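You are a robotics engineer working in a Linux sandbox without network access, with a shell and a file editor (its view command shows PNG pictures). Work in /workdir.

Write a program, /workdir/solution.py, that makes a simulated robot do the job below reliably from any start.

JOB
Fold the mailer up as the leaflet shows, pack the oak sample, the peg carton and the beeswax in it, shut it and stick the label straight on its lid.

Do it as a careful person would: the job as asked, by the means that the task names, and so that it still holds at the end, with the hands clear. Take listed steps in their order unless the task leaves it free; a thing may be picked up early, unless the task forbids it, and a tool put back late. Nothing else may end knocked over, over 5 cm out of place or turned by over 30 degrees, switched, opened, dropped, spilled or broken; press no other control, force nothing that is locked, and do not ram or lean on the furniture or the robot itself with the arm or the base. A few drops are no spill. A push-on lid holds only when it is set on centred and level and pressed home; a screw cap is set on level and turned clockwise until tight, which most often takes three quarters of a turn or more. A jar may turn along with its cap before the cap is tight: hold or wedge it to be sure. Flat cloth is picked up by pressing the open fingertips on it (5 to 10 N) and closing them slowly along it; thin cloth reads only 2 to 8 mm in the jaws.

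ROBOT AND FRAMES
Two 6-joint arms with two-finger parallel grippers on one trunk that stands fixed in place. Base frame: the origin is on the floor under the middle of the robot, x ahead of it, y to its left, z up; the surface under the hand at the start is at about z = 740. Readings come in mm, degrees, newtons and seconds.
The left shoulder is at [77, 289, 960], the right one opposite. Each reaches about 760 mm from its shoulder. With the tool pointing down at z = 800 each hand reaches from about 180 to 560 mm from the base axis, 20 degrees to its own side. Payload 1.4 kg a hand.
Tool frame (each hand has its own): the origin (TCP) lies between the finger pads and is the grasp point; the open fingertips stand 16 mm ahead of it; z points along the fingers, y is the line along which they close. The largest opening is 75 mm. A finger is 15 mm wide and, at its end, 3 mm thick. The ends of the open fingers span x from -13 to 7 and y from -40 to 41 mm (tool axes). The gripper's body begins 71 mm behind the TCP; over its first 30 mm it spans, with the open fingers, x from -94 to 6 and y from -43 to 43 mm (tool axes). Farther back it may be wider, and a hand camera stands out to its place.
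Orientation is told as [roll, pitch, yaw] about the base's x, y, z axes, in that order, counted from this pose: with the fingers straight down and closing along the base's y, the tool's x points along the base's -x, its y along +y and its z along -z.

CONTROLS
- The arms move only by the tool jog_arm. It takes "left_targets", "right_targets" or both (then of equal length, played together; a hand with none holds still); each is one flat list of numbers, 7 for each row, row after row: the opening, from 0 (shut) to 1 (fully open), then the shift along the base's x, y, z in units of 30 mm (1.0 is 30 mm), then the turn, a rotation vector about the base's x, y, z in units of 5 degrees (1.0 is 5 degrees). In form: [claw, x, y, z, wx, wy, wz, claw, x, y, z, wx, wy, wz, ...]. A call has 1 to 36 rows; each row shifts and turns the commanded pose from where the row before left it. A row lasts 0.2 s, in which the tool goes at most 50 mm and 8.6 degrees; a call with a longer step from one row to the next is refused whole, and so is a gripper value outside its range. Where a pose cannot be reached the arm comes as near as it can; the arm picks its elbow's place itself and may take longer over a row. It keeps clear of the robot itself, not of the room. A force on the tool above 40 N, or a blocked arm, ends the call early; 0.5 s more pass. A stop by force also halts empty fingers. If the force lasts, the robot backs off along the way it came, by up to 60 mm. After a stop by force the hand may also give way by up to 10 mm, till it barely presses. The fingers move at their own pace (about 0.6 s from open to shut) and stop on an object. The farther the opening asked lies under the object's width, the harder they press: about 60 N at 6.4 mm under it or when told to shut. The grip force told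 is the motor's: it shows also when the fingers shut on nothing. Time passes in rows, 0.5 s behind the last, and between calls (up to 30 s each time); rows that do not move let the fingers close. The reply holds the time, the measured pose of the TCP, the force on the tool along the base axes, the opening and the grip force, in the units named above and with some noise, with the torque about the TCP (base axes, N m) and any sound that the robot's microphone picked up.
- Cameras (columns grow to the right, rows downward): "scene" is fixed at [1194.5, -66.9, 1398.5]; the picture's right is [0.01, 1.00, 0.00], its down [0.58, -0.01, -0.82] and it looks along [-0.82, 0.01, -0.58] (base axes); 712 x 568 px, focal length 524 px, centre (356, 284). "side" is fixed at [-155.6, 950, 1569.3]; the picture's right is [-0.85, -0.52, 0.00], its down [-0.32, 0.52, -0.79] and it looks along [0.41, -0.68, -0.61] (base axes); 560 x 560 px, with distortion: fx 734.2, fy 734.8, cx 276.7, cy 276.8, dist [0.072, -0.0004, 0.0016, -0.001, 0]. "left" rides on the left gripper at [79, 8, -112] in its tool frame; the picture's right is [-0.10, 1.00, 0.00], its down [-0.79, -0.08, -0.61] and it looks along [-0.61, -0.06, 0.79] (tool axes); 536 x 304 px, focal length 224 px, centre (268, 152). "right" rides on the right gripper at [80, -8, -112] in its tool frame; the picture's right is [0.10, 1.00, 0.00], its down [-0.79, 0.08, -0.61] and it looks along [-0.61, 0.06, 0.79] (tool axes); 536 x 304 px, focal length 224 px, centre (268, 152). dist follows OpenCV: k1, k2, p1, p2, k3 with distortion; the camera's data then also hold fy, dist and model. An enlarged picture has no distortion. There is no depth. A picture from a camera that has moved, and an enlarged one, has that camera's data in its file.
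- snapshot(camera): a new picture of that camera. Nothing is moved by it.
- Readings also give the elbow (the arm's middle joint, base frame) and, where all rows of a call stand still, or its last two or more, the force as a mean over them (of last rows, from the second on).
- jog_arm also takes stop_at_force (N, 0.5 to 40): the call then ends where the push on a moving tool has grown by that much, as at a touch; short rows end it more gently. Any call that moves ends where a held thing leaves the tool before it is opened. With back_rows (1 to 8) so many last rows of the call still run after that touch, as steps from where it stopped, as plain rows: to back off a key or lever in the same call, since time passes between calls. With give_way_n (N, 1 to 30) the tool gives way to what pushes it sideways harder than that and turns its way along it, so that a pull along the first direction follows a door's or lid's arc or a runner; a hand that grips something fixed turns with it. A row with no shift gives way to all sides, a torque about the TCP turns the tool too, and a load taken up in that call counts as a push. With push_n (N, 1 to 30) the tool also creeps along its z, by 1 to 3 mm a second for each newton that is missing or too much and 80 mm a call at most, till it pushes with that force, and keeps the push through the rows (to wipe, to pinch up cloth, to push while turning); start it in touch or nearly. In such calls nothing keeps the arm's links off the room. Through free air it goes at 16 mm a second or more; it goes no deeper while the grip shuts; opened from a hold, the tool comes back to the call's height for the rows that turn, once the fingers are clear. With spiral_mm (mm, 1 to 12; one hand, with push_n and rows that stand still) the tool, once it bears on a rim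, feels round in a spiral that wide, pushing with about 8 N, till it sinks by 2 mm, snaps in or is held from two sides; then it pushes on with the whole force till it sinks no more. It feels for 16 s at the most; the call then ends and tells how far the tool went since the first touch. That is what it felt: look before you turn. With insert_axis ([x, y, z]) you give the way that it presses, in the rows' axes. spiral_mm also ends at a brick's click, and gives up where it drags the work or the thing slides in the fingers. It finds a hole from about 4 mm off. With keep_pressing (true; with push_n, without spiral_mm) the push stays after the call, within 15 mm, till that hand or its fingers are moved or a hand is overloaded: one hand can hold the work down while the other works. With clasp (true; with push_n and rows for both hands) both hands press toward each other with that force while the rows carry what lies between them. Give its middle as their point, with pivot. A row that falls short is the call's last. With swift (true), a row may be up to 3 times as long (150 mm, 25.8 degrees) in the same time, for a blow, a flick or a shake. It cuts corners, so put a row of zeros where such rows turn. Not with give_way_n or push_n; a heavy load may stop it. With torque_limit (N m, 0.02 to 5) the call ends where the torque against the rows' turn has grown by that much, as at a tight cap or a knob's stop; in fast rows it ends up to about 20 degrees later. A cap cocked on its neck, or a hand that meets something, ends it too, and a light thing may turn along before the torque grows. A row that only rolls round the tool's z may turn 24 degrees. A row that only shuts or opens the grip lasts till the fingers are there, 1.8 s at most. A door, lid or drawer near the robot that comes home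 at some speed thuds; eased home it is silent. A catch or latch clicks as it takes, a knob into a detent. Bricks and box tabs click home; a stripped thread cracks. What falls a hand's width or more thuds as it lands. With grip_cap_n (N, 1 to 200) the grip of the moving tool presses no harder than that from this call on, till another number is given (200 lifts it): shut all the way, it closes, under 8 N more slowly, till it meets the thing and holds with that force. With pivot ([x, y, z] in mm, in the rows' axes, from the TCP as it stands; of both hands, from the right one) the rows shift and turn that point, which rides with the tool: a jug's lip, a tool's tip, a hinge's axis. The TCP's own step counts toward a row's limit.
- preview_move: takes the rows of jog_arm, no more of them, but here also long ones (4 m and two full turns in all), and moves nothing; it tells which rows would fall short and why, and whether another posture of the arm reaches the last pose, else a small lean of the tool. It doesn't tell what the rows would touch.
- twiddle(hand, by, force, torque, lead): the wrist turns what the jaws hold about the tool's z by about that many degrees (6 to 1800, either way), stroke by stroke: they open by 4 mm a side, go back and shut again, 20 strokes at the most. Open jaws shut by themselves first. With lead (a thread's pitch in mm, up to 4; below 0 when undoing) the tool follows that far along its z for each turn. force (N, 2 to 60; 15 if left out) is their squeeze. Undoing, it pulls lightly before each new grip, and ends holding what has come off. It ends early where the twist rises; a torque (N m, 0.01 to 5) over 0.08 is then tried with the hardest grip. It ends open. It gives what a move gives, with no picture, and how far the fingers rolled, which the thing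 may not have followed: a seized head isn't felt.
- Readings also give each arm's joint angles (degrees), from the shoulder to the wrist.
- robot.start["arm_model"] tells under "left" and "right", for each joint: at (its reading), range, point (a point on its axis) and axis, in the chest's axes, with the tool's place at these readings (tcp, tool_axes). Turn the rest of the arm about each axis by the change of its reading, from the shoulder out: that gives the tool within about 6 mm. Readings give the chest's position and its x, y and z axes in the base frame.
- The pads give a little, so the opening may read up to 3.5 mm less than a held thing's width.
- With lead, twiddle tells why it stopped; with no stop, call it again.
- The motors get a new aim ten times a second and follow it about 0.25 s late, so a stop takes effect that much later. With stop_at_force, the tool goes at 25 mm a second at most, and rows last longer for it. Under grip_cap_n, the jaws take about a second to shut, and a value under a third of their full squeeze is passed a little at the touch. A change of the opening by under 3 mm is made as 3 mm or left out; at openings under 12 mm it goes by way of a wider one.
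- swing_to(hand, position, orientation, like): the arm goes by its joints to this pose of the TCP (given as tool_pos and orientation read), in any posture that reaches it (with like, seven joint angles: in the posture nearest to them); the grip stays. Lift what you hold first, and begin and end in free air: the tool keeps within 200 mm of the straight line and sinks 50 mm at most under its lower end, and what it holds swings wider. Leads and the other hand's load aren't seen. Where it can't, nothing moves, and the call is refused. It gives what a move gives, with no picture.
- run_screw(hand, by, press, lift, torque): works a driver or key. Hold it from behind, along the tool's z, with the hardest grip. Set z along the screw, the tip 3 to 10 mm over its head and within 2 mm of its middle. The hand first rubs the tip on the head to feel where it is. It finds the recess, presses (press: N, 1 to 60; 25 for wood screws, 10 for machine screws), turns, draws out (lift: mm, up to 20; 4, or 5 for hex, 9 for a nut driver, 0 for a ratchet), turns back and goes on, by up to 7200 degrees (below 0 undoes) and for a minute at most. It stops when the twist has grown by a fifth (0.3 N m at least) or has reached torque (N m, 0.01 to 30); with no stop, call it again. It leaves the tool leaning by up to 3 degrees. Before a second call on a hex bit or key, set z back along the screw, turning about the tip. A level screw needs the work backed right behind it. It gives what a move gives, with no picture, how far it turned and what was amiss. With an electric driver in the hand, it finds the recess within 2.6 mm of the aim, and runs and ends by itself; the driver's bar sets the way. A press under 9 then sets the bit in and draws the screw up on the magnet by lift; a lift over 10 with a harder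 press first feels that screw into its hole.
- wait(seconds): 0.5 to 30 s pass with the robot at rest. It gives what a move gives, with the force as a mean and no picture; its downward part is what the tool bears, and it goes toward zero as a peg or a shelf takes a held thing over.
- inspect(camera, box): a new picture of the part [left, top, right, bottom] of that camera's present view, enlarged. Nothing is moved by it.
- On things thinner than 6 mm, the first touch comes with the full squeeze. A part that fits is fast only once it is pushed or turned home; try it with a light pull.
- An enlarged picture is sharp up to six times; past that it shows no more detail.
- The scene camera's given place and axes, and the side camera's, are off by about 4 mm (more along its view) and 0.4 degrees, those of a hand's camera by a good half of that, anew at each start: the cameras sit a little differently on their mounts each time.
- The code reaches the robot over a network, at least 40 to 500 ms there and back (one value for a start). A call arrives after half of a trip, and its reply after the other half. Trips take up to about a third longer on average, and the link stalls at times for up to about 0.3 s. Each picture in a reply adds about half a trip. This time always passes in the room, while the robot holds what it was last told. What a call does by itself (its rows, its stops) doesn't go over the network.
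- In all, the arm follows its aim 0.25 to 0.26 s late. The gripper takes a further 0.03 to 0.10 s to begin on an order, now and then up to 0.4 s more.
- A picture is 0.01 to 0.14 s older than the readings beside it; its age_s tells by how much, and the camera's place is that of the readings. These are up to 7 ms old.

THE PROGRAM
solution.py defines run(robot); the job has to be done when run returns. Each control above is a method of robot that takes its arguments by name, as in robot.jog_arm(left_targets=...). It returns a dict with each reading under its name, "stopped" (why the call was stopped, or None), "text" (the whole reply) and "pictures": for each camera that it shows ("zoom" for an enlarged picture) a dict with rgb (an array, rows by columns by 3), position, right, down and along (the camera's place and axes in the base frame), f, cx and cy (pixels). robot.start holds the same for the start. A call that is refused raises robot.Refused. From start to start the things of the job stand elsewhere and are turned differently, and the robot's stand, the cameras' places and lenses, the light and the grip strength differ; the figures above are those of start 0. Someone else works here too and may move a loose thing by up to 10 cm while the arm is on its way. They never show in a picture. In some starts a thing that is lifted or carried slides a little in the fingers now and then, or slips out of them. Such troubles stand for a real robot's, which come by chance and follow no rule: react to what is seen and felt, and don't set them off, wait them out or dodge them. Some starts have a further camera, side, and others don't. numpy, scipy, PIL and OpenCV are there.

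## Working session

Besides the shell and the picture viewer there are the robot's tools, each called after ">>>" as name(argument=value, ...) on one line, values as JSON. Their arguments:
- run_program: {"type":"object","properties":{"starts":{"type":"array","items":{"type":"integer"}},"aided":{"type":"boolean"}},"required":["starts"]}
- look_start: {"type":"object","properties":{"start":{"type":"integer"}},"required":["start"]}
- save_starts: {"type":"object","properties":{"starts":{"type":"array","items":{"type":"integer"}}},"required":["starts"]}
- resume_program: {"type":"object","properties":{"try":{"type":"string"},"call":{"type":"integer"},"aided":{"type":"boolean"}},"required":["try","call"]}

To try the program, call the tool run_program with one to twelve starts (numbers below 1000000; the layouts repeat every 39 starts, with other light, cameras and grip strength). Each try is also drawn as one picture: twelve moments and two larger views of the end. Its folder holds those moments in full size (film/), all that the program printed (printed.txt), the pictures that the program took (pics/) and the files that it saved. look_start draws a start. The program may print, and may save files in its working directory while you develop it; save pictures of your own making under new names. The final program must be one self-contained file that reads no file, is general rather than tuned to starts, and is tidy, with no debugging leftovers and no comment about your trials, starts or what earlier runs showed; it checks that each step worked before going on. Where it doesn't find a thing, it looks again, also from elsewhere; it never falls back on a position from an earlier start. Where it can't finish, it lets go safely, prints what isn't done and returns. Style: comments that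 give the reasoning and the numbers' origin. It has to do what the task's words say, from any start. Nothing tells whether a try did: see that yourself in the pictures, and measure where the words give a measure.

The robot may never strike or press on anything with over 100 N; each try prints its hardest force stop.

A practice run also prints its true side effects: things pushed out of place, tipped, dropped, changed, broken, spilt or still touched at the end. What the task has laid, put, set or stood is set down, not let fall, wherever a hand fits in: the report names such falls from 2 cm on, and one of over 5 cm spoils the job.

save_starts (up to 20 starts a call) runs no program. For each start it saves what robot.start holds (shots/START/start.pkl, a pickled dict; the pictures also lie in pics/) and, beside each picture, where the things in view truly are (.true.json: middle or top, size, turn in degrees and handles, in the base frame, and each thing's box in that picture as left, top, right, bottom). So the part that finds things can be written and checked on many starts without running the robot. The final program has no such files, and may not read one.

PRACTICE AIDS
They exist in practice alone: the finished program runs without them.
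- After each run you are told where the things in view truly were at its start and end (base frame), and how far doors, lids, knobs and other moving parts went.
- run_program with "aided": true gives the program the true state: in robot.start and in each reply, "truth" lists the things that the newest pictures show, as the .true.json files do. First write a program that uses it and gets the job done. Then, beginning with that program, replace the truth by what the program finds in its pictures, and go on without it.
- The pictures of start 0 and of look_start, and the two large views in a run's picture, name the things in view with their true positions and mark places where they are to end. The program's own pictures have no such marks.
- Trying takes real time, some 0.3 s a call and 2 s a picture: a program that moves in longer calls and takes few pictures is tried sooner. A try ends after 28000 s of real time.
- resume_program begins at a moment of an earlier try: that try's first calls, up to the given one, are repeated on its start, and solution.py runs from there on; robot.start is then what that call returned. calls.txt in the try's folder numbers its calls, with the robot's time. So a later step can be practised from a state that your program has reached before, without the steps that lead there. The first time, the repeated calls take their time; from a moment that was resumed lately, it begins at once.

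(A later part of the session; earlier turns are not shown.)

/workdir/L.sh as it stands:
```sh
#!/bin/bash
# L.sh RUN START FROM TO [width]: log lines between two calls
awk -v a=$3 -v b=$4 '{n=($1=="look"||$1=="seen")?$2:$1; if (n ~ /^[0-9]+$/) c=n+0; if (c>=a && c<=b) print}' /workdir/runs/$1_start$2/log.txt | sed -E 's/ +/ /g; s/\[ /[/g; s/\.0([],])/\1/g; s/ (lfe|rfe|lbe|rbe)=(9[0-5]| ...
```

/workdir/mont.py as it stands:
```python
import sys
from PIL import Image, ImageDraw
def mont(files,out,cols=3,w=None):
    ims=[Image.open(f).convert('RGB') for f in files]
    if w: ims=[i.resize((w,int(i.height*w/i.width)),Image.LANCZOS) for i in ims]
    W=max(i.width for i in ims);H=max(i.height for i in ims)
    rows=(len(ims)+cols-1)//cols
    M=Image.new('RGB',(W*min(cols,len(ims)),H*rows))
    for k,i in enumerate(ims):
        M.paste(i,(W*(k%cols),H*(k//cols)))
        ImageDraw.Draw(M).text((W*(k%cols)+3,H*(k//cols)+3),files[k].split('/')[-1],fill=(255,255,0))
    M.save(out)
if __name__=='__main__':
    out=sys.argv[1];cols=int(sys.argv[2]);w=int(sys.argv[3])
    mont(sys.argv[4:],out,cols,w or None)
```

```bash
cd /workdir && ls && wc -l src/*.py && cat mk.sh && cat S.sh F.sh P.sh
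```

```text
F.sh
L.sh
P.sh
S.sh
__pycache__
bak
body.py
bx.sh
caps.py
capsfit.py
ckpt
dv.py
e.py
e62.py
e63.py
e64.py
e65.py
e66.py
ed.py
fake.py
lg.sh
lib0.py
mk.sh
mont.py
old
ov.py
pics
plan.py
rs.py
runs
sc.py
shots
sl.sh
solution.py
src
start0
t1.py
t10.py
t11.py
t12.py
t13.py
t14.py
t15.py
t16.py
t17.py
t18.py
t19.py
t2.py
t20.py
t21.py
t22.py
t23.py
t24.py
t25.py
t26.py
t27.py
t28.py
t29.py
t3.py
t30.py
t31.py
t32.py
t33.py
t34.py
t35.py
t36.py
t37.py
t38.py
t40.py
t41.py
t42.py
t43.py
t44.py
t45.py
t46.py
t47.py
t48.py
t49.py
t5.py
t50.py
t51.py
t52.py
t53.py
t54.py
t55.py
t56.py
t57.py
t58.py
t59.py
t6.py
t60.py
t61.py
t62.py
t63.py
t64.py
t66.py
t67.py
t68.py
t69.py
t7.py
t70.py
t71.py
t72.py
t73.py
t74.py
t75.py
t76.py
t77.py
t78.py
t8.py
t9.py
tmp
tools.py
z_old.py
z_plain.py
z_prev.py
   217 src/a_geo.py
   211 src/b_see.py
   153 src/c_world.py
   258 src/d_move.py
   166 src/e_work.py
   159 src/f_find.py
   271 src/g_room.py
   136 src/h_carry.py
   133 src/i_push.py
   390 src/j_fold.py
   162 src/k_shut.py
   151 src/l_label.py
    99 src/m_plan.py
   188 src/n_job.py
    98 src/y_dev.py
     2 src/z_exp.py
  2794 total
#!/bin/bash
# usage: mk.sh [experiment file] -> solution.py
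cd /workdir; cat src/[a-y]_*.py ${1:-src/z_exp.py} > solution.py; python3 -m py_compile solution.py
#!/bin/bash
# S.sh RUN: troubles and the end of each start
for d in /workdir/runs/$1_*; do echo -n "== $(basename $d | sed 's/.*start//'): "; grep "^==" $d/log.txt | tail -1 | sed 's/== //' | tr '\n' ' '; grep "^END" $d/log.txt
awk '{n=($1=="look"||$1=="seen")?$2:$1; if (n ~ /^[0-9]+$/) c=n+0; if ($0 ~ /TROUBLE|NOT DONE|FAILED|Error/ || ($0 ~ /^ +[0-9]+ \[/ && $0 !~ /heard: click/ && $0 !~ /^ +[0-9]+ \[\(.stops so far/)) print "   ", c, $0}' $d/log.txt | sed -E 's/ +/ /g' | cut -c1-${2:-150} | head -${3:-7}; done
#!/bin/bash
# F.sh RUN START FROM TO [width]: as L.sh, without the angles of a finished box and repeated looks
./L.sh $1 $2 $3 $4 400 | awk '!(/look/ && p==$2) {print} {p=$2}' | sed -E 's/ (ba|fr|ro|rt|ri|lo|lt|row|low|bw|fw)=(8[6-9]|9[0-2])//g; s/ (rwt|riw|lwt|liw)=(7[89]|[89][0-9]|10[01])//g; s/ li=90 (lw|\|)/ \1/' | cut -c1-${5:-170}
#!/bin/bash
# P.sh RUN START CALL... : montage of the pictures taken at those calls -> tmp/m.png
python3 - "$@" <<'F'
import sys,glob,re
from mont import mont
d=f'/workdir/runs/{sys.argv[1]}_start{sys.argv[2]}'
L=[l.split() for l in open(d+'/calls.txt') if l[0].isdigit()]
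shots=[int(l[0]) for l in L if l[3] in('snapshot','inspect')]
fs=[f for f in sorted(glob.glob(d+'/pics/*.png'),key=lambda f:int(f.split('/')[-1].split('_')[0])) if not f.split('/')[-1].startswith('000')]
assert len(fs)==len(shots),(len(fs),len(shots))
sel=[fs[shots.index(int(n))] for n in sys.argv[3:]]
mont(sel,'/workdir/tmp/m.png',2 if len(sel)<5 else 3,536 if len(sel)<5 else 450)
F
```

```bash
cd /workdir && cat src/n_job.py && cat src/k_shut.py
```

```text
# ---------------------------------------------------------------- the job

def area(points):
    """The part of the table's grid that points cover."""
    covered = np.zeros(TABLE_GRID.shape, np.uint8)
    covered[cells(flat(points))] = 1
    return cv2.morphologyEx(covered, cv2.MORPH_CLOSE, np.ones((8, 8))) > 0


class Packer(Labeller):
    def cost(self, parts, lie):
        return sum(shortfall(self.scripts[part].margins(self.world, self.room, *lie)).sum() for part in parts)

    def best_lie(self, *parts):
        """Where the mailer has to lie for these parts of the job, and how short of room the arms still are there."""
        def cost(lie):
            return self.cost(parts, lie) + 1e-6 * np.sum(((lie - (390, 5, -90)) * (3, 1, 4)) ** 2)

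        tried = sorted((np.array([x, y, yaw]) for x in (340, 370, 400) for y in range(-150, 151, 50) for yaw in (-125, -110, -95, -80)), key=cost)
        found = min((minimize(cost, lie, method="Nelder-Mead", options=dict(
            initial_simplex=lie + np.r_[np.zeros((1, 3)), np.diag([15, 25, 6])], xatol=1, fatol=0.02, maxfev=60))
            for lie in tried[:3]), key=lambda result: result.fun)
        return found.x, found.fun

    def choose_lies(self):
        both, cost = self.best_lie("ears", "box")
        self.lies = {"ears": both, "box": both, "lid": self.best_lie("lid")[0]}
        if cost > 0.6:
            (ears, first), (box, second) = self.best_lie("ears"), self.best_lie("box")
            if first + second < cost - 0.3:
                self.lies.update(ears=ears, box=box)
        self.say('lies', self.lies, cost)

    def busy_area(self):
        """Where the blank will be pushed along, and where card and hands will come down to the goods' height."""
        parts = [apply(lying(self.lie() + share * self.short_of(self.lies["ears"])), EDGE_POINT) for share in np.linspace(0.3, 1, 8)]
        for part, lie in self.lies.items():
            script = self.scripts[part]
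            points = apply(shift(*lie[:2]) @ spin(Z, lie[2]), np.vstack([script.hands, script.card]))
            parts.append(points[points[:, 2] < TABLE + 32])
        # Beside the box, the hand needs room to take a good.
        return Plan(area(np.vstack(parts + [solid(grid(flat(self.lies["lid"]) + 45, 155, 175, 10), 0).reshape(-1, 3)])))

    def clear_table(self):
        busy = self.busy_area()

        def room_of(good):
            return busy.distance[good.beyond(TABLE_GRID, good.place, good.yaw) < 0].min()

        for good in sorted(self.room.goods, key=room_of):
            if room_of(good) < 22:
                self.carry(good, *self.depots(good, busy), 25)

    def settle(self, part):
        """Brings the mailer to where this part of the job can be done, unless it lies well enough."""
        goal = self.lies[part]
        for tries in range(18):
            off, cost = np.linalg.norm(self.short_of(goal) * LIE_SCALE), self.cost([part], self.lie())
            if off < 8 + tries or off < 40 and cost < (1.25 + tries / 20) * self.cost([part], goal) + 0.2:
                return self.park(*HANDS)
            (self.drag if max(self.world.angles().values()) > 80 else self.push_blank)(goal)
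        raise Hindered("the mailer could not be brought within reach")

    def packed(self, good):
        return np.all(np.abs(apply(inverse(self.world.floor()), solid(good.place, TABLE))[:2]) < (65, 38))

    def pile(self, good):
        """How high the box's floor and the other goods in it reach."""
        return CARD + sum(other.size[2] for other in self.room.goods if other is not good and self.packed(other))

    def find_again(self, good):
        """Looks for a good that has left the jaws, first in the box if that stands. In the box's shade the oak's hue
        is lost, but the first good is all that is not blue there."""
        if self.locked("left"):
            base = self.pile(good)
            looks = good.looks if base > CARD else looks_unlike_card
            inside = Thing(good.name, good.size, good.corner, looks, 0.42, base)
            inside.place = flat(self.lie())
            self.travel("left", self.placed("left", [aim((25, 0, 105 + base), 0, (14, 0), OPEN)])[0], 105)
            if self.spot(inside, self.toned([self.view("left")]), 50) and self.packed(inside):
                good.place, good.yaw, good.base = inside.place, inside.yaw, base
                return
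        good.base = 0
        self.search_for(good)

    def pack(self, good):
        """The fingers only fit in the middle of the box, so the goods are stacked there."""
        self.park(*HANDS)
        self.survey()
        floor = self.world.floor()
        self.carry(good, [floor @ shift(z=self.pile(good)) @ spin(Z, 180)], [0], 97, -210 * floor[:3, 0])
        self.find_again(good)

    def recover(self, ranges):
        """Sets down what is carried, lets go of all, draws the hands back and looks at everything afresh."""
        good = self.carrying
        self.withdraw()
        for cameras in (HANDS, HANDS + tuple(self.fixed)):
            with suppress(Hindered):
                self.survey(() if "lid" in ranges else ranges, 12, cameras)
                break
        else:
            if self.angle("back") < 20:
                self.stand_by(*HANDS)
                self.find_blank([self.view(name) for name in HANDS + tuple(self.fixed)])
        if good:
            self.find_again(good)
        if "lid" in ranges:
            # The upright lid is out of the parked cameras' sight.
            with suppress(Hindered):
                self.go(**{hand: self.placed(hand, [BESIDE]) for hand in HANDS})
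                self.survey(ranges, 3, HANDS + ("scene",))
            self.park(*HANDS)

    def withdraw(self):
        good, self.carrying = self.carrying, None
        for arm in self.arms.values():
            arm.restart()
        if good and self.arms["left"].width > good.size[1] - 6:
            held = self.arms["left"].aim
            with suppress(Hindered):
                self.push(50, 2, stop_at_force=12, left=[held.moved(shift(z=TABLE + 4 - apply(held.tool, held.at)[2]))])
            self.arms["left"].restart()
        for hand, arm in self.arms.items():
            loose = arm.aim.but(min(max(arm.width + 8, 30), OPEN))
            with suppress(Hindered):
                self.push(rest=3, grip_cap_n=200, **{hand: [loose]})
                if loose.tool[2, 3] < TABLE + 90 or loose.tool[2, 2] > -0.8:
                    self.go(speed=90, **{hand: [loose.drawn_back(60)]})
        within_reach = np.abs(self.short_of((390, 0, -90)) / (80, 200, 40)).max() < 1
        for hand, arm in self.arms.items():
            with suppress(Hindered, self.robot.Refused):
                (self.park if within_reach else self.stand_by)(hand)
                if arm.adrift:
                    self.anchor(hand)

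    def attempt(self, what, action, done=None, ranges=(), tries=4):
        """Tries a step till it has gone through and, where there is a test for that, is done."""
        for _ in range(tries):
            try:
                action()
                if done is None or done():
                    return
                self.say('NOT DONE', what)
            except (Hindered, self.robot.Refused) as trouble:
                self.say('TROUBLE', what, trouble)
            self.recover(ranges)
            if done and done():
                return
        raise Hindered(f"could not {what}")

    def fold(self, part, step):
        def action():
            if not any(map(self.holds, HANDS)):
                self.settle(part)
            step.action()

        self.attempt(step.what, action, step.done, step.ranges)

    def pack_surely(self, index):
        good = self.room.goods[index]
        self.attempt(f"pack the {good.name}", partial(self.pack, good), partial(self.packed, good))

    def prepare(self):
        self.explore()
        self.choose_lies()

    def stick_label(self):
        self.attempt("take the label", self.take_label)
        # Off the feeder the label has only one try; what of it has got on the lid is still pressed down.
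        with suppress(Hindered):
            self.attempt("lay the label", self.lay_label, tries=1)
        self.attempt("press the label on", self.wipe_label)
        self.check_label()

    def agenda(self):
        """What is to be done, in order."""
        self.scripts = rehearse(self)
        return [("look round", self.prepare),
                ("make room", partial(self.attempt, "make room", self.clear_table)),
                *((step.what, partial(self.fold, "ears", step)) for step in self.ear_steps()),
                *((step.what, partial(self.fold, "box", step)) for step in self.box_steps()),
                ("bring the box", partial(self.attempt, "bring the box", partial(self.settle, "lid"))),
                *((f"pack the {good.name}", partial(self.pack_surely, k)) for k, good in enumerate(the_goods())),
                *((step.what, partial(self.fold, "lid", step)) for step in self.lid_steps()),
                ("stick the label", self.stick_label)]


# ---------------------------------------------------------------- shutting

WING_CREASE, LID_CREASE, TUCK_CREASE = 81.7, 128.0, 243.0
BESIDE = aim((215, 0, 200), 0, (40, -14), OPEN)


def in_plane(frame, point, slant, width, at=(0, 0, 10)):
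    """The jaws round a panel, coming from its right side and by `slant` degrees from its far end."""
    return aim(NOTHING, 0, (90 - slant, 0), width, at=at).moved(frame @ shift(*point) @ spin(X, -90))


class Shutter(Folder):
    def steady(self, hand):
        """Presses the box on the table by the front end of a side wall, leaning out of the lid's way."""
        if self.holds(hand):
            return
        if self.holds(OTHER[hand]):
            self.let_go(OTHER[hand])
        self.park(*HANDS)
        self.survey()
        for _ in range(3):
            self.hold_side(hand, aim((93, -18, 73), -127, (23, -25)), (-5, 0, -20))
            # The fingertips reach only 7 mm past the wall's outer edge.
            if self.lag(hand)[0] + self.offsets[hand] < 2.7:
                break
            self.offsets[hand] -= 2

    def look_at_lid(self, hand, ranges):
        self.move(hand, BESIDE)
        self.survey(ranges, 3, (hand, "scene"))

    def raise_lid(self, hand, last=18):
        def pulling(angle, force):
            frame = self.panel(hand, "tuck", {"lid": angle})
            return aim(apply(frame, (10, 305, 0)), -105, (14, -39), 0, force * frame[:3, 2], (7, 0, -2))

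        self.steady(OTHER[hand])
        rest = self.angle("lid")
        near = pulling(rest, 0).moved(shift(y=10, z=6))
        self.move(hand, near.moved(shift(120)), near)
        self.press(hand, *[pulling(a, 1.2) for a in steps(rest, last, 10)], speed=70, rest=1); self.show("raised", hand)
        self.press(hand, *[pulling(a, 0) for a in steps(last, -12)], pulling(-12, 0).moved(shift(120)), speed=120)
        self.world.expect("lid", 2, 5)
        self.look_at_lid(hand, {"lid": (-35, 30)})

    def fold_wing(self, hand):
        name = hand + " wing"

        def pinching(angle, lid, width=0):
            frame = self.panel(hand, "right wing", {"lid": lid, "right wing": angle})
            return in_plane(frame, (WING_CREASE + 42, LID_CREASE + 68, CARD / 2), 42, width)

        self.steady(OTHER[hand])
        lid = self.angle("lid")
        around = pinching(self.angle(name), lid, 40)
        self.move(hand, around.drawn_back(60), around, within=2)
        self.press(hand, around.but(0), rest=5, grip_cap_n=200); self.show("pinched", hand)
        self.require(0.8 < self.arms[hand].width < 6, "the card is not in the jaws")
        low = min(lid, 0)
        self.press(hand, *[pinching(a, low) for a in steps(0, 105, 10)], speed=80, rest=1); self.show("twisted", hand)
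        self.press(hand, *[pinching(a, low) for a in steps(105, 53, 10)], speed=120)
        self.press(hand, pinching(53, low, 36), rest=2)
        self.move(hand, pinching(53, low, 36).drawn_back(55), pinching(15, low, 36).drawn_back(75))
        self.world.expect(name, 53, 5)
        self.look_at_lid(hand, {"lid": (-35, 30), name: (0, 80)})

        def squeezing(angle, force):
            # The front fingertip goes round the crease at 42 mm; the rear finger backs the lid.
            front, rear = CARD / 2 + 42 * sin(angle) - CARD / 2 * cos(angle), np.interp(angle, (90, 130), (-6, 0))
            frame = self.panel(hand, "lid", {"lid": np.interp(angle, (60, 90), (lid, min(lid, 0)))})
            jaws = in_plane(frame, (WING_CREASE + 42 * cos(angle) + 5, LID_CREASE + 68, CARD / 2 + (front + rear) / 2), 30,
                            front - rear + 3 * (angle < 175) - 4 * (angle >= 175), (0, 0, 16))
            return jaws.but(force=(-force * sin(angle), 0, -force / 2))

        lid, rest = self.angle("lid"), self.angle(name)
        near = squeezing(max(rest, 50), 0).moved(shift(12))
        self.move(hand, near.drawn_back(60), near, within=2)
        self.press(hand, *[squeezing(a, np.interp(a, (50, 110), (0.5, 3))) for a in steps(max(rest, 50), 120, 10)], speed=50); self.show("120", hand)
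        self.press(hand, *[squeezing(a, 3) for a in steps(120, 170, 10)[1:]], speed=40); self.show("170", hand)
        self.press(hand, squeezing(180, 0).but(0), rest=4); self.show("flat", hand)
        self.press(hand, *[squeezing(a, 0) for a in steps(160, 75, 15)], speed=70); self.show("let", hand)
        self.move(hand, squeezing(75, 0).drawn_back(60))
        self.world.expect(name, 93, 5)
        self.look_at_lid(hand, {"lid": (-35, 30), name: (30, 110)})

    def crease_tuck(self, hand):
        def pinching(lid, tuck, width=0):
            frame = self.panel(hand, "tuck", {"lid": lid, "tuck": tuck})
            return in_plane(frame, (38, TUCK_CREASE + 44, CARD / 2), 68, width)

        self.steady(OTHER[hand])
        # Up there the wrist must lean toward the robot by 15 degrees; the closing jaws bend the flap by what is lacking.
        lacking = max(15 - self.angle("lid") - self.angle("tuck"), 0)
        lid, first = self.angle("lid") - 0.38 * lacking, self.angle("tuck") + 1.38 * lacking
        around = pinching(lid, first, 44)
        self.move(hand, around.drawn_back(40).moved(shift(70)), around.drawn_back(40), around, within=2)
        self.press(hand, around.but(0), rest=5, grip_cap_n=200); self.show("pinched", hand)
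        self.require(0.8 < self.arms[hand].width < 6, "the card is not in the jaws")
        self.press(hand, *[pinching(np.interp(a, (first, 116), (lid, -44)), a) for a in steps(first, 116, 8)], speed=70, rest=1); self.show("creased", hand)
        missed = np.linalg.norm(self.lag(hand))
        self.press(hand, *[pinching(np.interp(a, (58, 116), (-15, -44)), a) for a in steps(116, 58, 10)], speed=100); self.show("back", hand)
        self.require(self.arms[hand].width > 0.8, "the flap has slipped from the jaws")
        self.press(hand, pinching(-15, 58, 36), rest=2)
        self.move(hand, pinching(-15, 58, 36).drawn_back(45), pinching(-15, 58, 36).drawn_back(45).moved(shift(90)))
        self.require(missed < 18, "the box has given way")
        self.world.expect("lid", -8, 5)
        self.world.expect("tuck", 55, 2)
        self.look_at_lid(hand, {"lid": (-40, 20)})

    def shut(self, hand):
        self.steady(OTHER[hand])
        lid, rest = self.angle("lid"), self.angle("tuck")

        def force(lid, tuck):
            """What the front fingertip must put on the flap to turn both creases (some 150 and 190 N mm)."""
            across = np.clip(3.5 * (tuck - rest), 0, 190) / 38
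            along = (150 - across * (115 * cos(tuck) + 38)) / (115 * sin(tuck))
            return self.panel(hand, "tuck", {"lid": lid, "tuck": tuck})[:3, :3] @ (0, along, across)

        def pushing(lid, tuck, lean, width):
            frame = self.panel(hand, "tuck", {"lid": lid, "tuck": tuck})
            return against("tuck", frame, (20, TUCK_CREASE + 38), 0, (22, -lean), width, 1).but(force=force(lid, tuck))

        def astride(lid, tuck):
            """The fingertips on both sides of the ridge: their distance sets the flap's angle."""
            frames = [self.panel(hand, name, {"lid": lid, "tuck": tuck}) for name in ("tuck", "lid")]
            front, rear = apply(frames[0], (25, TUCK_CREASE + 38, 1)), apply(frames[1], (25, TUCK_CREASE - 30, -2))
            span = rear - front
            return aim((front + rear) / 2, 0, (22, -np.degrees(np.arctan2(span[2], span[1]))), np.linalg.norm(span),
                       force(lid, tuck), (7, 0, 16.3))

        def pressing(lid, lean, force, width=OPEN):
            frame = self.panel(hand, "lid", {"lid": lid})
            return aim(apply(frame, (25, TUCK_CREASE - 30, 1)), 0, (22, -lean), width, force * frame[:3, 2], (7, -width / 2, 16.3))

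        near = pushing(lid, rest - 14, 22, OPEN).but(force=NOTHING)
        self.move(hand, near.moved(shift(100, 0, 45)), near.moved(shift(z=35)), near, within=2)
        knots, lids = (min(rest + 5, 79), 80, 97), np.maximum(lid, (-90, 20, 42))
        path = [pushing(np.interp(a, knots, lids), a, *blend(a, knots, (22, 18, 12), (75, 75, 50))) for a in steps(knots[0], 97, 3)]
        lacking = self.insist(hand, self.placed(hand, path)); self.show("lid 42", hand)
        # The flap's end clears the front wall if it is folded by 108 degrees when the lid is at 57.
        for path in ([astride(max(np.interp(a, (100, 118), (43, 47)), lid), a) for a in steps(100, 118, 4)],
                     [astride(a, 118) for a in steps(max(47, lid), 56, 4)], [astride(a, 117) for a in steps(56, 66, 4)]):
            lacking = self.insist(hand, self.placed(hand, path), lacking); self.show("folded", hand)
        self.press(hand, pressing(66, 45, 3, 40), pressing(67, 25, 3, 60), pressing(68, 6, 3), speed=60, rest=1); self.show("opened", hand)
        self.press(hand, *[pressing(a, 6, np.interp(a, (66, 90), (3, 7))) for a in steps(70, 91, 6)], speed=40, rest=1); self.show("down", hand)
        self.press(hand, pressing(91, 6, 14), speed=40, rest=1); self.show("home", hand)
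        self.press(hand, pressing(90, 6, 0), pressing(90, 6, 0).moved(shift(z=30)), speed=60, rest=1); self.show("off", hand)
        self.world.expect("lid", 88, 2)
        self.world.expect("tuck", 90, 2)
        self.look_at_lid(hand, {"lid": (40, 92)})
        self.let_go(OTHER[hand])

    def lid_steps(self):
        lid = {"lid": (-45, 40)}
        return [self.bend("raise the lid", partial(self.raise_lid, "right"), "lid", -14, lid),
                *(self.bend(f"fold the {hand} wing", partial(self.fold_wing, hand), f"{hand} wing", 80, {**lid, f"{hand} wing": (0, 110)})
                  for hand in ("right", "left")),
                Step("crease the tuck flap", partial(self.crease_tuck, "left"), None, {**lid, ("tuck",): np.array([[0], [15], [35], [55]])}),
                self.bend("shut the lid", partial(self.shut, "left"), "lid", 85, {"lid": (-30, 92), "tuck": (30, 125)})]
```

```bash
cd /workdir && cat src/l_label.py src/f_find.py
```

```text
# ---------------------------------------------------------------- the label

# Where the leaflet shows the label, in the mailer's frame.
LABEL_SPOT = shift(20.5, 0, 72)
# The label hangs 87 mm from the grip, and has to pass over the feeder and the box.
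LABEL_WAY = 175
LID_HOLDS = [aim((89, 27, 73), -59, (22, 8)), aim((89, 20, 73), -75, (28, 14)), aim((88, 0, 73), -90, (25, 8))]


def label_jaws(slant, side, tilt, free, width=0.0):
    """The jaws round the label's near end, in its frame. They come in `slant` degrees off its length, with either
    `side` up, and the label is bent up by `tilt` about a line `free` mm from the grip."""
    grip, fingers = np.array([-22 * sin(slant), -37, 0]), np.array([sin(slant), cos(slant), 0])
    level = pose(np.c_[np.cross(side * Z, fingers), side * Z, fingers], grip) @ shift(z=-12)
    return Aim(spin(-X, tilt, grip + free * Y) @ level, width)


def under_edge(slant, side, tilt, raised, behind=0.0):
    """The lower pad on the label's edge while that is bent up by `raised` degrees, 29 mm from the feeder's rim.
    The upper fingertip stays 13 mm over the label."""
    width = np.interp(raised, (0, tilt), (min((17 * sin(tilt) + 13) / cos(tilt), OPEN), 16))
    edge = 29 * np.array([0, cos(tilt) - cos(raised), sin(raised) - sin(tilt)])
    return label_jaws(slant, side, tilt, 16, width).moved(shift(*edge + (width / 2 - behind) * np.array([0, sin(tilt), cos(tilt)])))


def laying(slant, side, tilt, turn, free, width=0.0, back=0.0):
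    return label_jaws(slant, side, tilt, free, width).moved(LABEL_SPOT @ spin(Z, turn) @ shift(y=-back))


def leaving(*plan):
    return [laying(*plan, 14, 14, back) for back in (0, 36)]


class Labeller(Shutter):
    """The feeder stands on the right, so the right hand takes the label."""

    def plan_label(self):
        """The grip's slant and side, the tilts at the feeder and on the lid, and the label's turn on the lid."""
        feeder, box = self.room.feeder()[:1], [(self.world.floor(), (-95, -61, 0), (95, 61, 60))]
        slants, sides, tilts = np.arange(-75, 76, 7.5), (1, -1), np.array([30, 40, 45, 50, 55, 60, 66])

        def costs(frame, boxes, poses):
            aims = [[one.moved(frame) for one in poses(slant, side, tilt)] for slant in slants for side in sides for tilt in tilts]
            margins = []
            for stage in [*zip(*aims), [raised_to(way[-1], TABLE + LABEL_WAY) for way in aims]]:
                tools, widths = np.array([one.tool for one in stage]), np.array([one.width for one in stage])
                margins += [self.hand_margins("right", tools, boxes, widths), (hand_points(tools, widths)[0][..., 2].min(1) - TABLE) / 12]
            return shortfall(np.min(margins, 0)).reshape(-1, len(tilts))

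        take = 0.004 * np.abs(tilts - 57) + costs(self.room.label.frame(), feeder, lambda *grip: [
            under_edge(*grip, 0, 7), under_edge(*grip, 0, 7).drawn_back(35), label_jaws(*grip, 16), label_jaws(*grip, 90)])
        plans = []
        for turn in (0, 180):
            lay = 0.006 * np.abs(tilts - 45) + costs(self.world.floor(), feeder + box, lambda *grip: [*leaving(*grip, turn), laying(*grip, turn, 87)])
            for k, (slant, side) in enumerate((slant, side) for slant in slants for side in sides):
                gap = self.best_hold(leaving(slant, side, tilts[lay[k].argmin()], turn))[1]
                plans.append((take[k].min() + lay[k].min() + shortfall(gap / 30) + 0.002 * abs(slant) + turn / 1000,
                              slant, side, tilts[take[k].argmin()], tilts[lay[k].argmin()], turn))
        self.say('label plan', min(plans))
        self.require(min(plans)[0] < 4, "the label cannot be reached")
        return min(plans)[1:]

    def look_at_label(self):
        """Looks down on the label's place with the right hand; tells whether the label is there."""
        label = self.room.label
        overs = [aim(solid(label.place, TABLE + 140), camera, solid(lean * heading(camera), 0), OPEN)
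                 for lean in (0, -12, 12) for camera in range(0, 360, 15)]
        margins = self.hand_margins("right", np.array([over.tool for over in overs]), self.room.feeder())
        self.travel("right", overs[np.argmax(np.minimum(margins, 2))], 120)
        return self.spot(label, self.toned([self.steady_view("right")]), 130)

    def squeeze(self):
        """Shuts the right hand as hard as it can, and returns the motor's force."""
        return self.push(rest=5, grip_cap_n=200, right=[self.arms["right"].aim.but(0)])["right_grip_force"]

    def take_label(self):
        """Bends the label's free end up with the lower pad, pinches it and peels the label off."""
        self.park(*HANDS)
        self.survey()
        self.stand_by("left")
        empty = self.squeeze()
        if not self.look_at_label():
            self.search_for(self.room.label)
            self.require(self.look_at_label(), "the label does not show on the feeder")
        slant, side, tilt, *on_lid = self.plan_label()
        frame, self.label_plan = self.room.label.frame(), (slant, side, *on_lid)
        around = under_edge(slant, side, tilt, 0, 7).moved(frame)
        self.travel("right", around.drawn_back(35), 130, within=2)
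        self.go(right=[around], within=1.5, speed=60)
        self.push(30, 1, right=[under_edge(slant, side, tilt, raised).moved(frame) for raised in steps(0, tilt, 12)])
        self.push(50, 4, grip_cap_n=200, right=[label_jaws(slant, side, tilt, 16).moved(frame)]); self.show("label pinched", "right")
        peeled = label_jaws(slant, side, tilt, 90).moved(frame)
        self.push(50, 1, right=[peeled, raised_to(peeled, TABLE + LABEL_WAY)]); self.show("label peeled", "right"); self.say('empty', empty)
        # The label reads only 0 to 0.4 mm, but the motor presses a third harder on it than on nothing.
        self.require(self.squeeze() > 1.18 * empty or self.arms["right"].width > 0.15, "the label is not in the jaws")

    def best_hold(self, clear_of):
        """The way for the left hand to hold the shut box that keeps farthest from the right hand's aims, and that gap."""
        def gap(hold):
            both = self.placed("left", [hold] * len(clear_of)), self.placed("right", clear_of)
            return arms_apart(*[(np.array([one.tool for one in aims]), np.array([one.width for one in aims])) for aims in both]).min()

        return max(((hold, gap(hold)) for hold in LID_HOLDS), key=lambda pair: pair[1])

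    def hold_lid(self, *clear_of):
        on = self.best_hold(clear_of)[0]
        self.travel("left", self.placed("left", [on.moved(shift(25, 0, 40))])[0], 105)
        self.move("left", on.moved(shift(z=7)), within=2)
        self.press("left", on, on.but(force=(-3, 0, -16)), rest=1); self.show("holds", "left")

    def lay_label(self):
        """Rolls the label on from its far end. The lower pad sticks to the glue, and is drawn out from under the tail."""
        plan = self.label_plan
        (over,) = self.placed("right", [laying(*plan, 87)])
        self.travel("right", raised_to(over, TABLE + LABEL_WAY), LABEL_WAY, speed=110)
        with suppress(Hindered):
            self.survey((), 3, ("left", *self.fixed))
        self.move("right", laying(*plan, 87).moved(shift(z=14)), within=1.5, speed=90); self.show("label over", "right")
        # Once the glue has touched, drawing the hand back would take the box along.
        for free in (80, 14):
            with suppress(Hindered):
                self.press("right", laying(*plan, free), speed=40, rest=1); self.show("label laid", "right")
        opened, drawn = leaving(*plan)
        self.hold_lid(opened, drawn)
        self.press("right", opened, rest=3)
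        self.press("right", drawn, speed=40, rest=1); self.show("label left", "right")
        self.move("right", drawn.moved(shift(z=35)))
        self.let_go("left")

    def wipe_label(self):
        """Strokes across the label with the shut fingertips, which are 15 mm wide, from its far end to its tail."""
        lanes = np.linspace(43, -43, 7) * cos(self.label_plan[-1])
        path = [touch(apply(LABEL_SPOT, (side * 32 * (-1) ** k, lane, 0)), -Z, -90, (20, 0), 0, (side * (-1) ** k, 0, -4))
                for k, lane in enumerate(lanes) for side in (-1, 1)]
        above = [end.but(force=NOTHING).moved(shift(z=8)) for end in (path[0], path[-1])]
        self.stand_by("left")
        self.travel("right", self.placed("right", above)[0], 105, within=2)
        self.hold_lid(*path)
        self.press("right", *path, above[1], speed=70); self.show("wiped", "right")
        self.park("right")
        self.let_go("left")

    def check_label(self):
        label = self.room.label
        self.survey()
        spot = self.world.floor() @ LABEL_SPOT
        label.place, label.yaw, label.base = flat(spot[:3, 3]), bearing(flat(spot[:3, 0])), 70
        self.require(self.spot(label, self.toned([self.view(hand) for hand in HANDS]), 50), "the label is not on the lid")
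        self.require(abs(label.yaw - bearing(flat(spot[:3, 0]))) < 6, "the label is crooked")


# ---------------------------------------------------------------- finding things

SIDE = {"left": 1, "right": -1}
WIDE_REACHES = (30, 30, 20, 20, 12, 8, 5, 3, 2, 2)


def flat(points):
    return np.asarray(points)[..., 0] + 1j * np.asarray(points)[..., 1]


def solid(places, z):
    return np.stack(np.broadcast_arrays(np.real(places), np.imag(places), z), -1)


def bearing(z):
    return np.degrees(np.angle(z))


def heading(degrees):
    return np.exp(1j * np.radians(degrees))


def grid(middle, half_x, half_y, cell):
    return middle + np.arange(-half_x, half_x + 0.1, cell)[:, None] + 1j * np.arange(-half_y, half_y + 0.1, cell)


def ramp(x, zero, one):
    return np.clip((x - zero) / (one - zero), 0, 1)


CELL = 4
TABLE_GRID = grid(500, 400, 720, CELL)


def sample(view, image, places, z):
    """What an image of a view shows of places at the height z; not a number where it shows nothing of them."""
    points = solid(places, z)
    pixels = view.project(points)
    pixels[view.depth(points) < 30] = -9
    values = pick(image, pixels)
    values[pick(np.float32(view.hidden), pixels) > 0] = np.nan
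    return values


def tones(view):
    """The logarithms of brightness, red over green and green over blue, each counted from the table's own."""
    red, green, blue = np.log(cv2.GaussianBlur(view.rgb, (0, 0), 0.7) + 3).transpose(2, 0, 1)
    image = np.dstack([green, red - green, green - blue])
    seen = sample(view, image, grid(450, 200, 500, 10), TABLE).reshape(-1, 3)
    wood = seen[(np.abs(seen[:, 1] - 0.22) < 0.17) & (seen[:, 2] > 0.12) & (seen[:, 1] + seen[:, 2] > 0.25)]
    return (image - (np.median(wood, 0) if len(wood) > 30 else np.nan)).transpose(2, 0, 1)


def mosaic(views, looks, places, z, sharpness=2):
    """The mean of a look over all views, at places; near and steep views count most. Returns their number, too."""
    total, weights, count = 0, 1e-9, 0
    for view in views:
        values = sample(view, np.float32(looks(*np.float32(view.tones))), places, z)
        rise = view.camera[2, 3] - z
        weight = (view.f[0] * rise / (np.abs(places - flat(view.camera[:3, 3])) ** 2 + rise ** 2)) ** sharpness
        seen = np.isfinite(values)
        total, weights, count = total + np.nan_to_num(values) * weight, weights + weight * seen, count + seen
    return np.float32(total / weights), count


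# Sheen takes redness and yellowness from the table in the ratio 0.6, so red - 0.6 yellow is a hue.
def looks_like_table(light, red, yellow):
    return ramp(np.abs(red), 0.08, 0.05) * ramp(np.abs(yellow), 0.13, 0.08) * ramp(light, -1.1, -0.8)


def looks_unlike_card(light, red, yellow):
    return ramp(red + yellow, -0.7, -0.4)


def looks_like_paper(light, red, yellow):
    return ramp(light, -0.7, -0.2) * ramp(yellow, -0.06, -0.14) * ramp(red + yellow, -0.9, -0.7)


def looks_like_oak(light, red, yellow):
    return ramp(red - 0.6 * yellow, 0.02, 0.07) * ramp(light, 0.1, -0.1) - 2 * ramp(red, 0.2, 0.35)


def looks_like_carton(light, red, yellow):
    return ramp(red, 0.2, 0.35) * 1.3 + 0.7 * looks_like_paper(light, red, yellow)


def looks_like_wax(light, red, yellow):
    return ramp(red - 0.6 * yellow, -0.06, -0.18) * ramp(yellow, -0.3, -0.18)


def looks_like_label(light, red, yellow):
    return 0.7 * looks_like_paper(light, red, yellow) + 0.5 * ramp(light, -1.2, -0.3)


class Thing:
    """Something with a known outline: its size, its corners' radius, its look, the least score that counts as a find
    (halfway between what the thing and what the rest of the table score), and where it was last found."""

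    def __init__(self, name, size, corner, looks, least, base=0.0):
        self.name, self.size, self.corner, self.looks, self.least = name, np.array(size), corner, looks, least
        self.place, self.yaw, self.base = None, 0.0, base

    def frame(self):
        return shift(self.place.real, self.place.imag, TABLE + self.base) @ spin(Z, self.yaw)

    def beyond(self, places, place, yaw):
        """How far outside of the outline places are."""
        local = (places - place) / heading(yaw)
        x, y = np.abs(local.real) - self.size[0] / 2 + self.corner, np.abs(local.imag) - self.size[1] / 2 + self.corner
        return np.hypot(np.maximum(x, 0), np.maximum(y, 0)) + np.minimum(np.maximum(x, y), 0) - self.corner

    def pattern(self, places, place, yaw, blur):
        """Weights that give 1 for a look that is 1 inside of the outline and 0 round it."""
        beyond = self.beyond(places, place, yaw)
        weights = -beyond * np.exp(-(beyond / blur) ** 2 / 2)
        return np.float32(np.where(beyond < 0, weights / weights[beyond < 0].sum(), -weights / weights[beyond >= 0].sum()))

    def seek(self, views, likely):
        """The best match, with the places of the table's grid weighted by `likely`: its score, place and yaw."""
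        level = TABLE + self.base + self.size[2] / 2
        image = mosaic(views, self.looks, TABLE_GRID, level, 1)[0]
        found = []
        for yaw in range(0, 180 if self.corner < 20 else 1, 9):
            scores = cv2.filter2D(image, -1, self.pattern(grid(0, 76, 76, CELL), 0, yaw, 8)) * likely
            found.append((scores.max(), yaw, TABLE_GRID.flat[scores.argmax()]))
        score, yaw, place = max(found, key=lambda match: match[0])
        places = grid(place, 80, 80, 1.25)
        image = mosaic(views, self.looks, places, level)[0]
        x, y, yaw = minimize(lambda p: -np.sum(image * self.pattern(places, p[0] + 1j * p[1], p[2], 5 if self.size[2] else 2.5)),
                             (place.real, place.imag, yaw), method="Nelder-Mead", options=dict(
                                 initial_simplex=np.r_[np.zeros((1, 3)), 3 * np.eye(3)] + (place.real, place.imag, yaw),
                                 xatol=0.1, fatol=1e-3)).x
        return score, x + 1j * y, yaw


def seek_blank(views):
    """Slides and turns the flat blank's outline over the blue that the views show. Returns its share, x, y and yaw."""
    places = grid(400, 552, 648, 6)
    red, _, blue = np.moveaxis([sample(view, view.rgb, places, TABLE + CARD) for view in views], -1, 0)
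    votes = np.float32(np.tanh((blue > 1.45 * red + 3).sum(0) - (red > 1.2 * blue + 3).sum(0)))
    found = []
    for yaw in range(-180, 180, 4):
        inside = np.float32(owner_at(solid(grid(0, 342, 342, 6) / heading(yaw), 0)) > 0)
        pattern = 2 * inside - cv2.dilate(inside, np.ones((9, 9)))
        _, top, _, (j, i) = cv2.minMaxLoc(cv2.matchTemplate(votes, pattern, cv2.TM_CCORR))
        found.append((top / np.abs(pattern).sum(), places[i + 57, j + 57].real, places[i + 57, j + 57].imag, yaw))
    return max(found)


def the_goods():
    return [Thing("oak sample", (95, 52, 16), 0, looks_like_oak, 0.35),
            Thing("peg carton", (85, 50, 16), 0, looks_like_carton, 0.48),
            Thing("beeswax", (54, 54, 17), 27, looks_like_wax, 0.35)]


def the_label():
    return Thing("label", (76, 100, 0), 0, looks_like_label, 0.47, 75)
```

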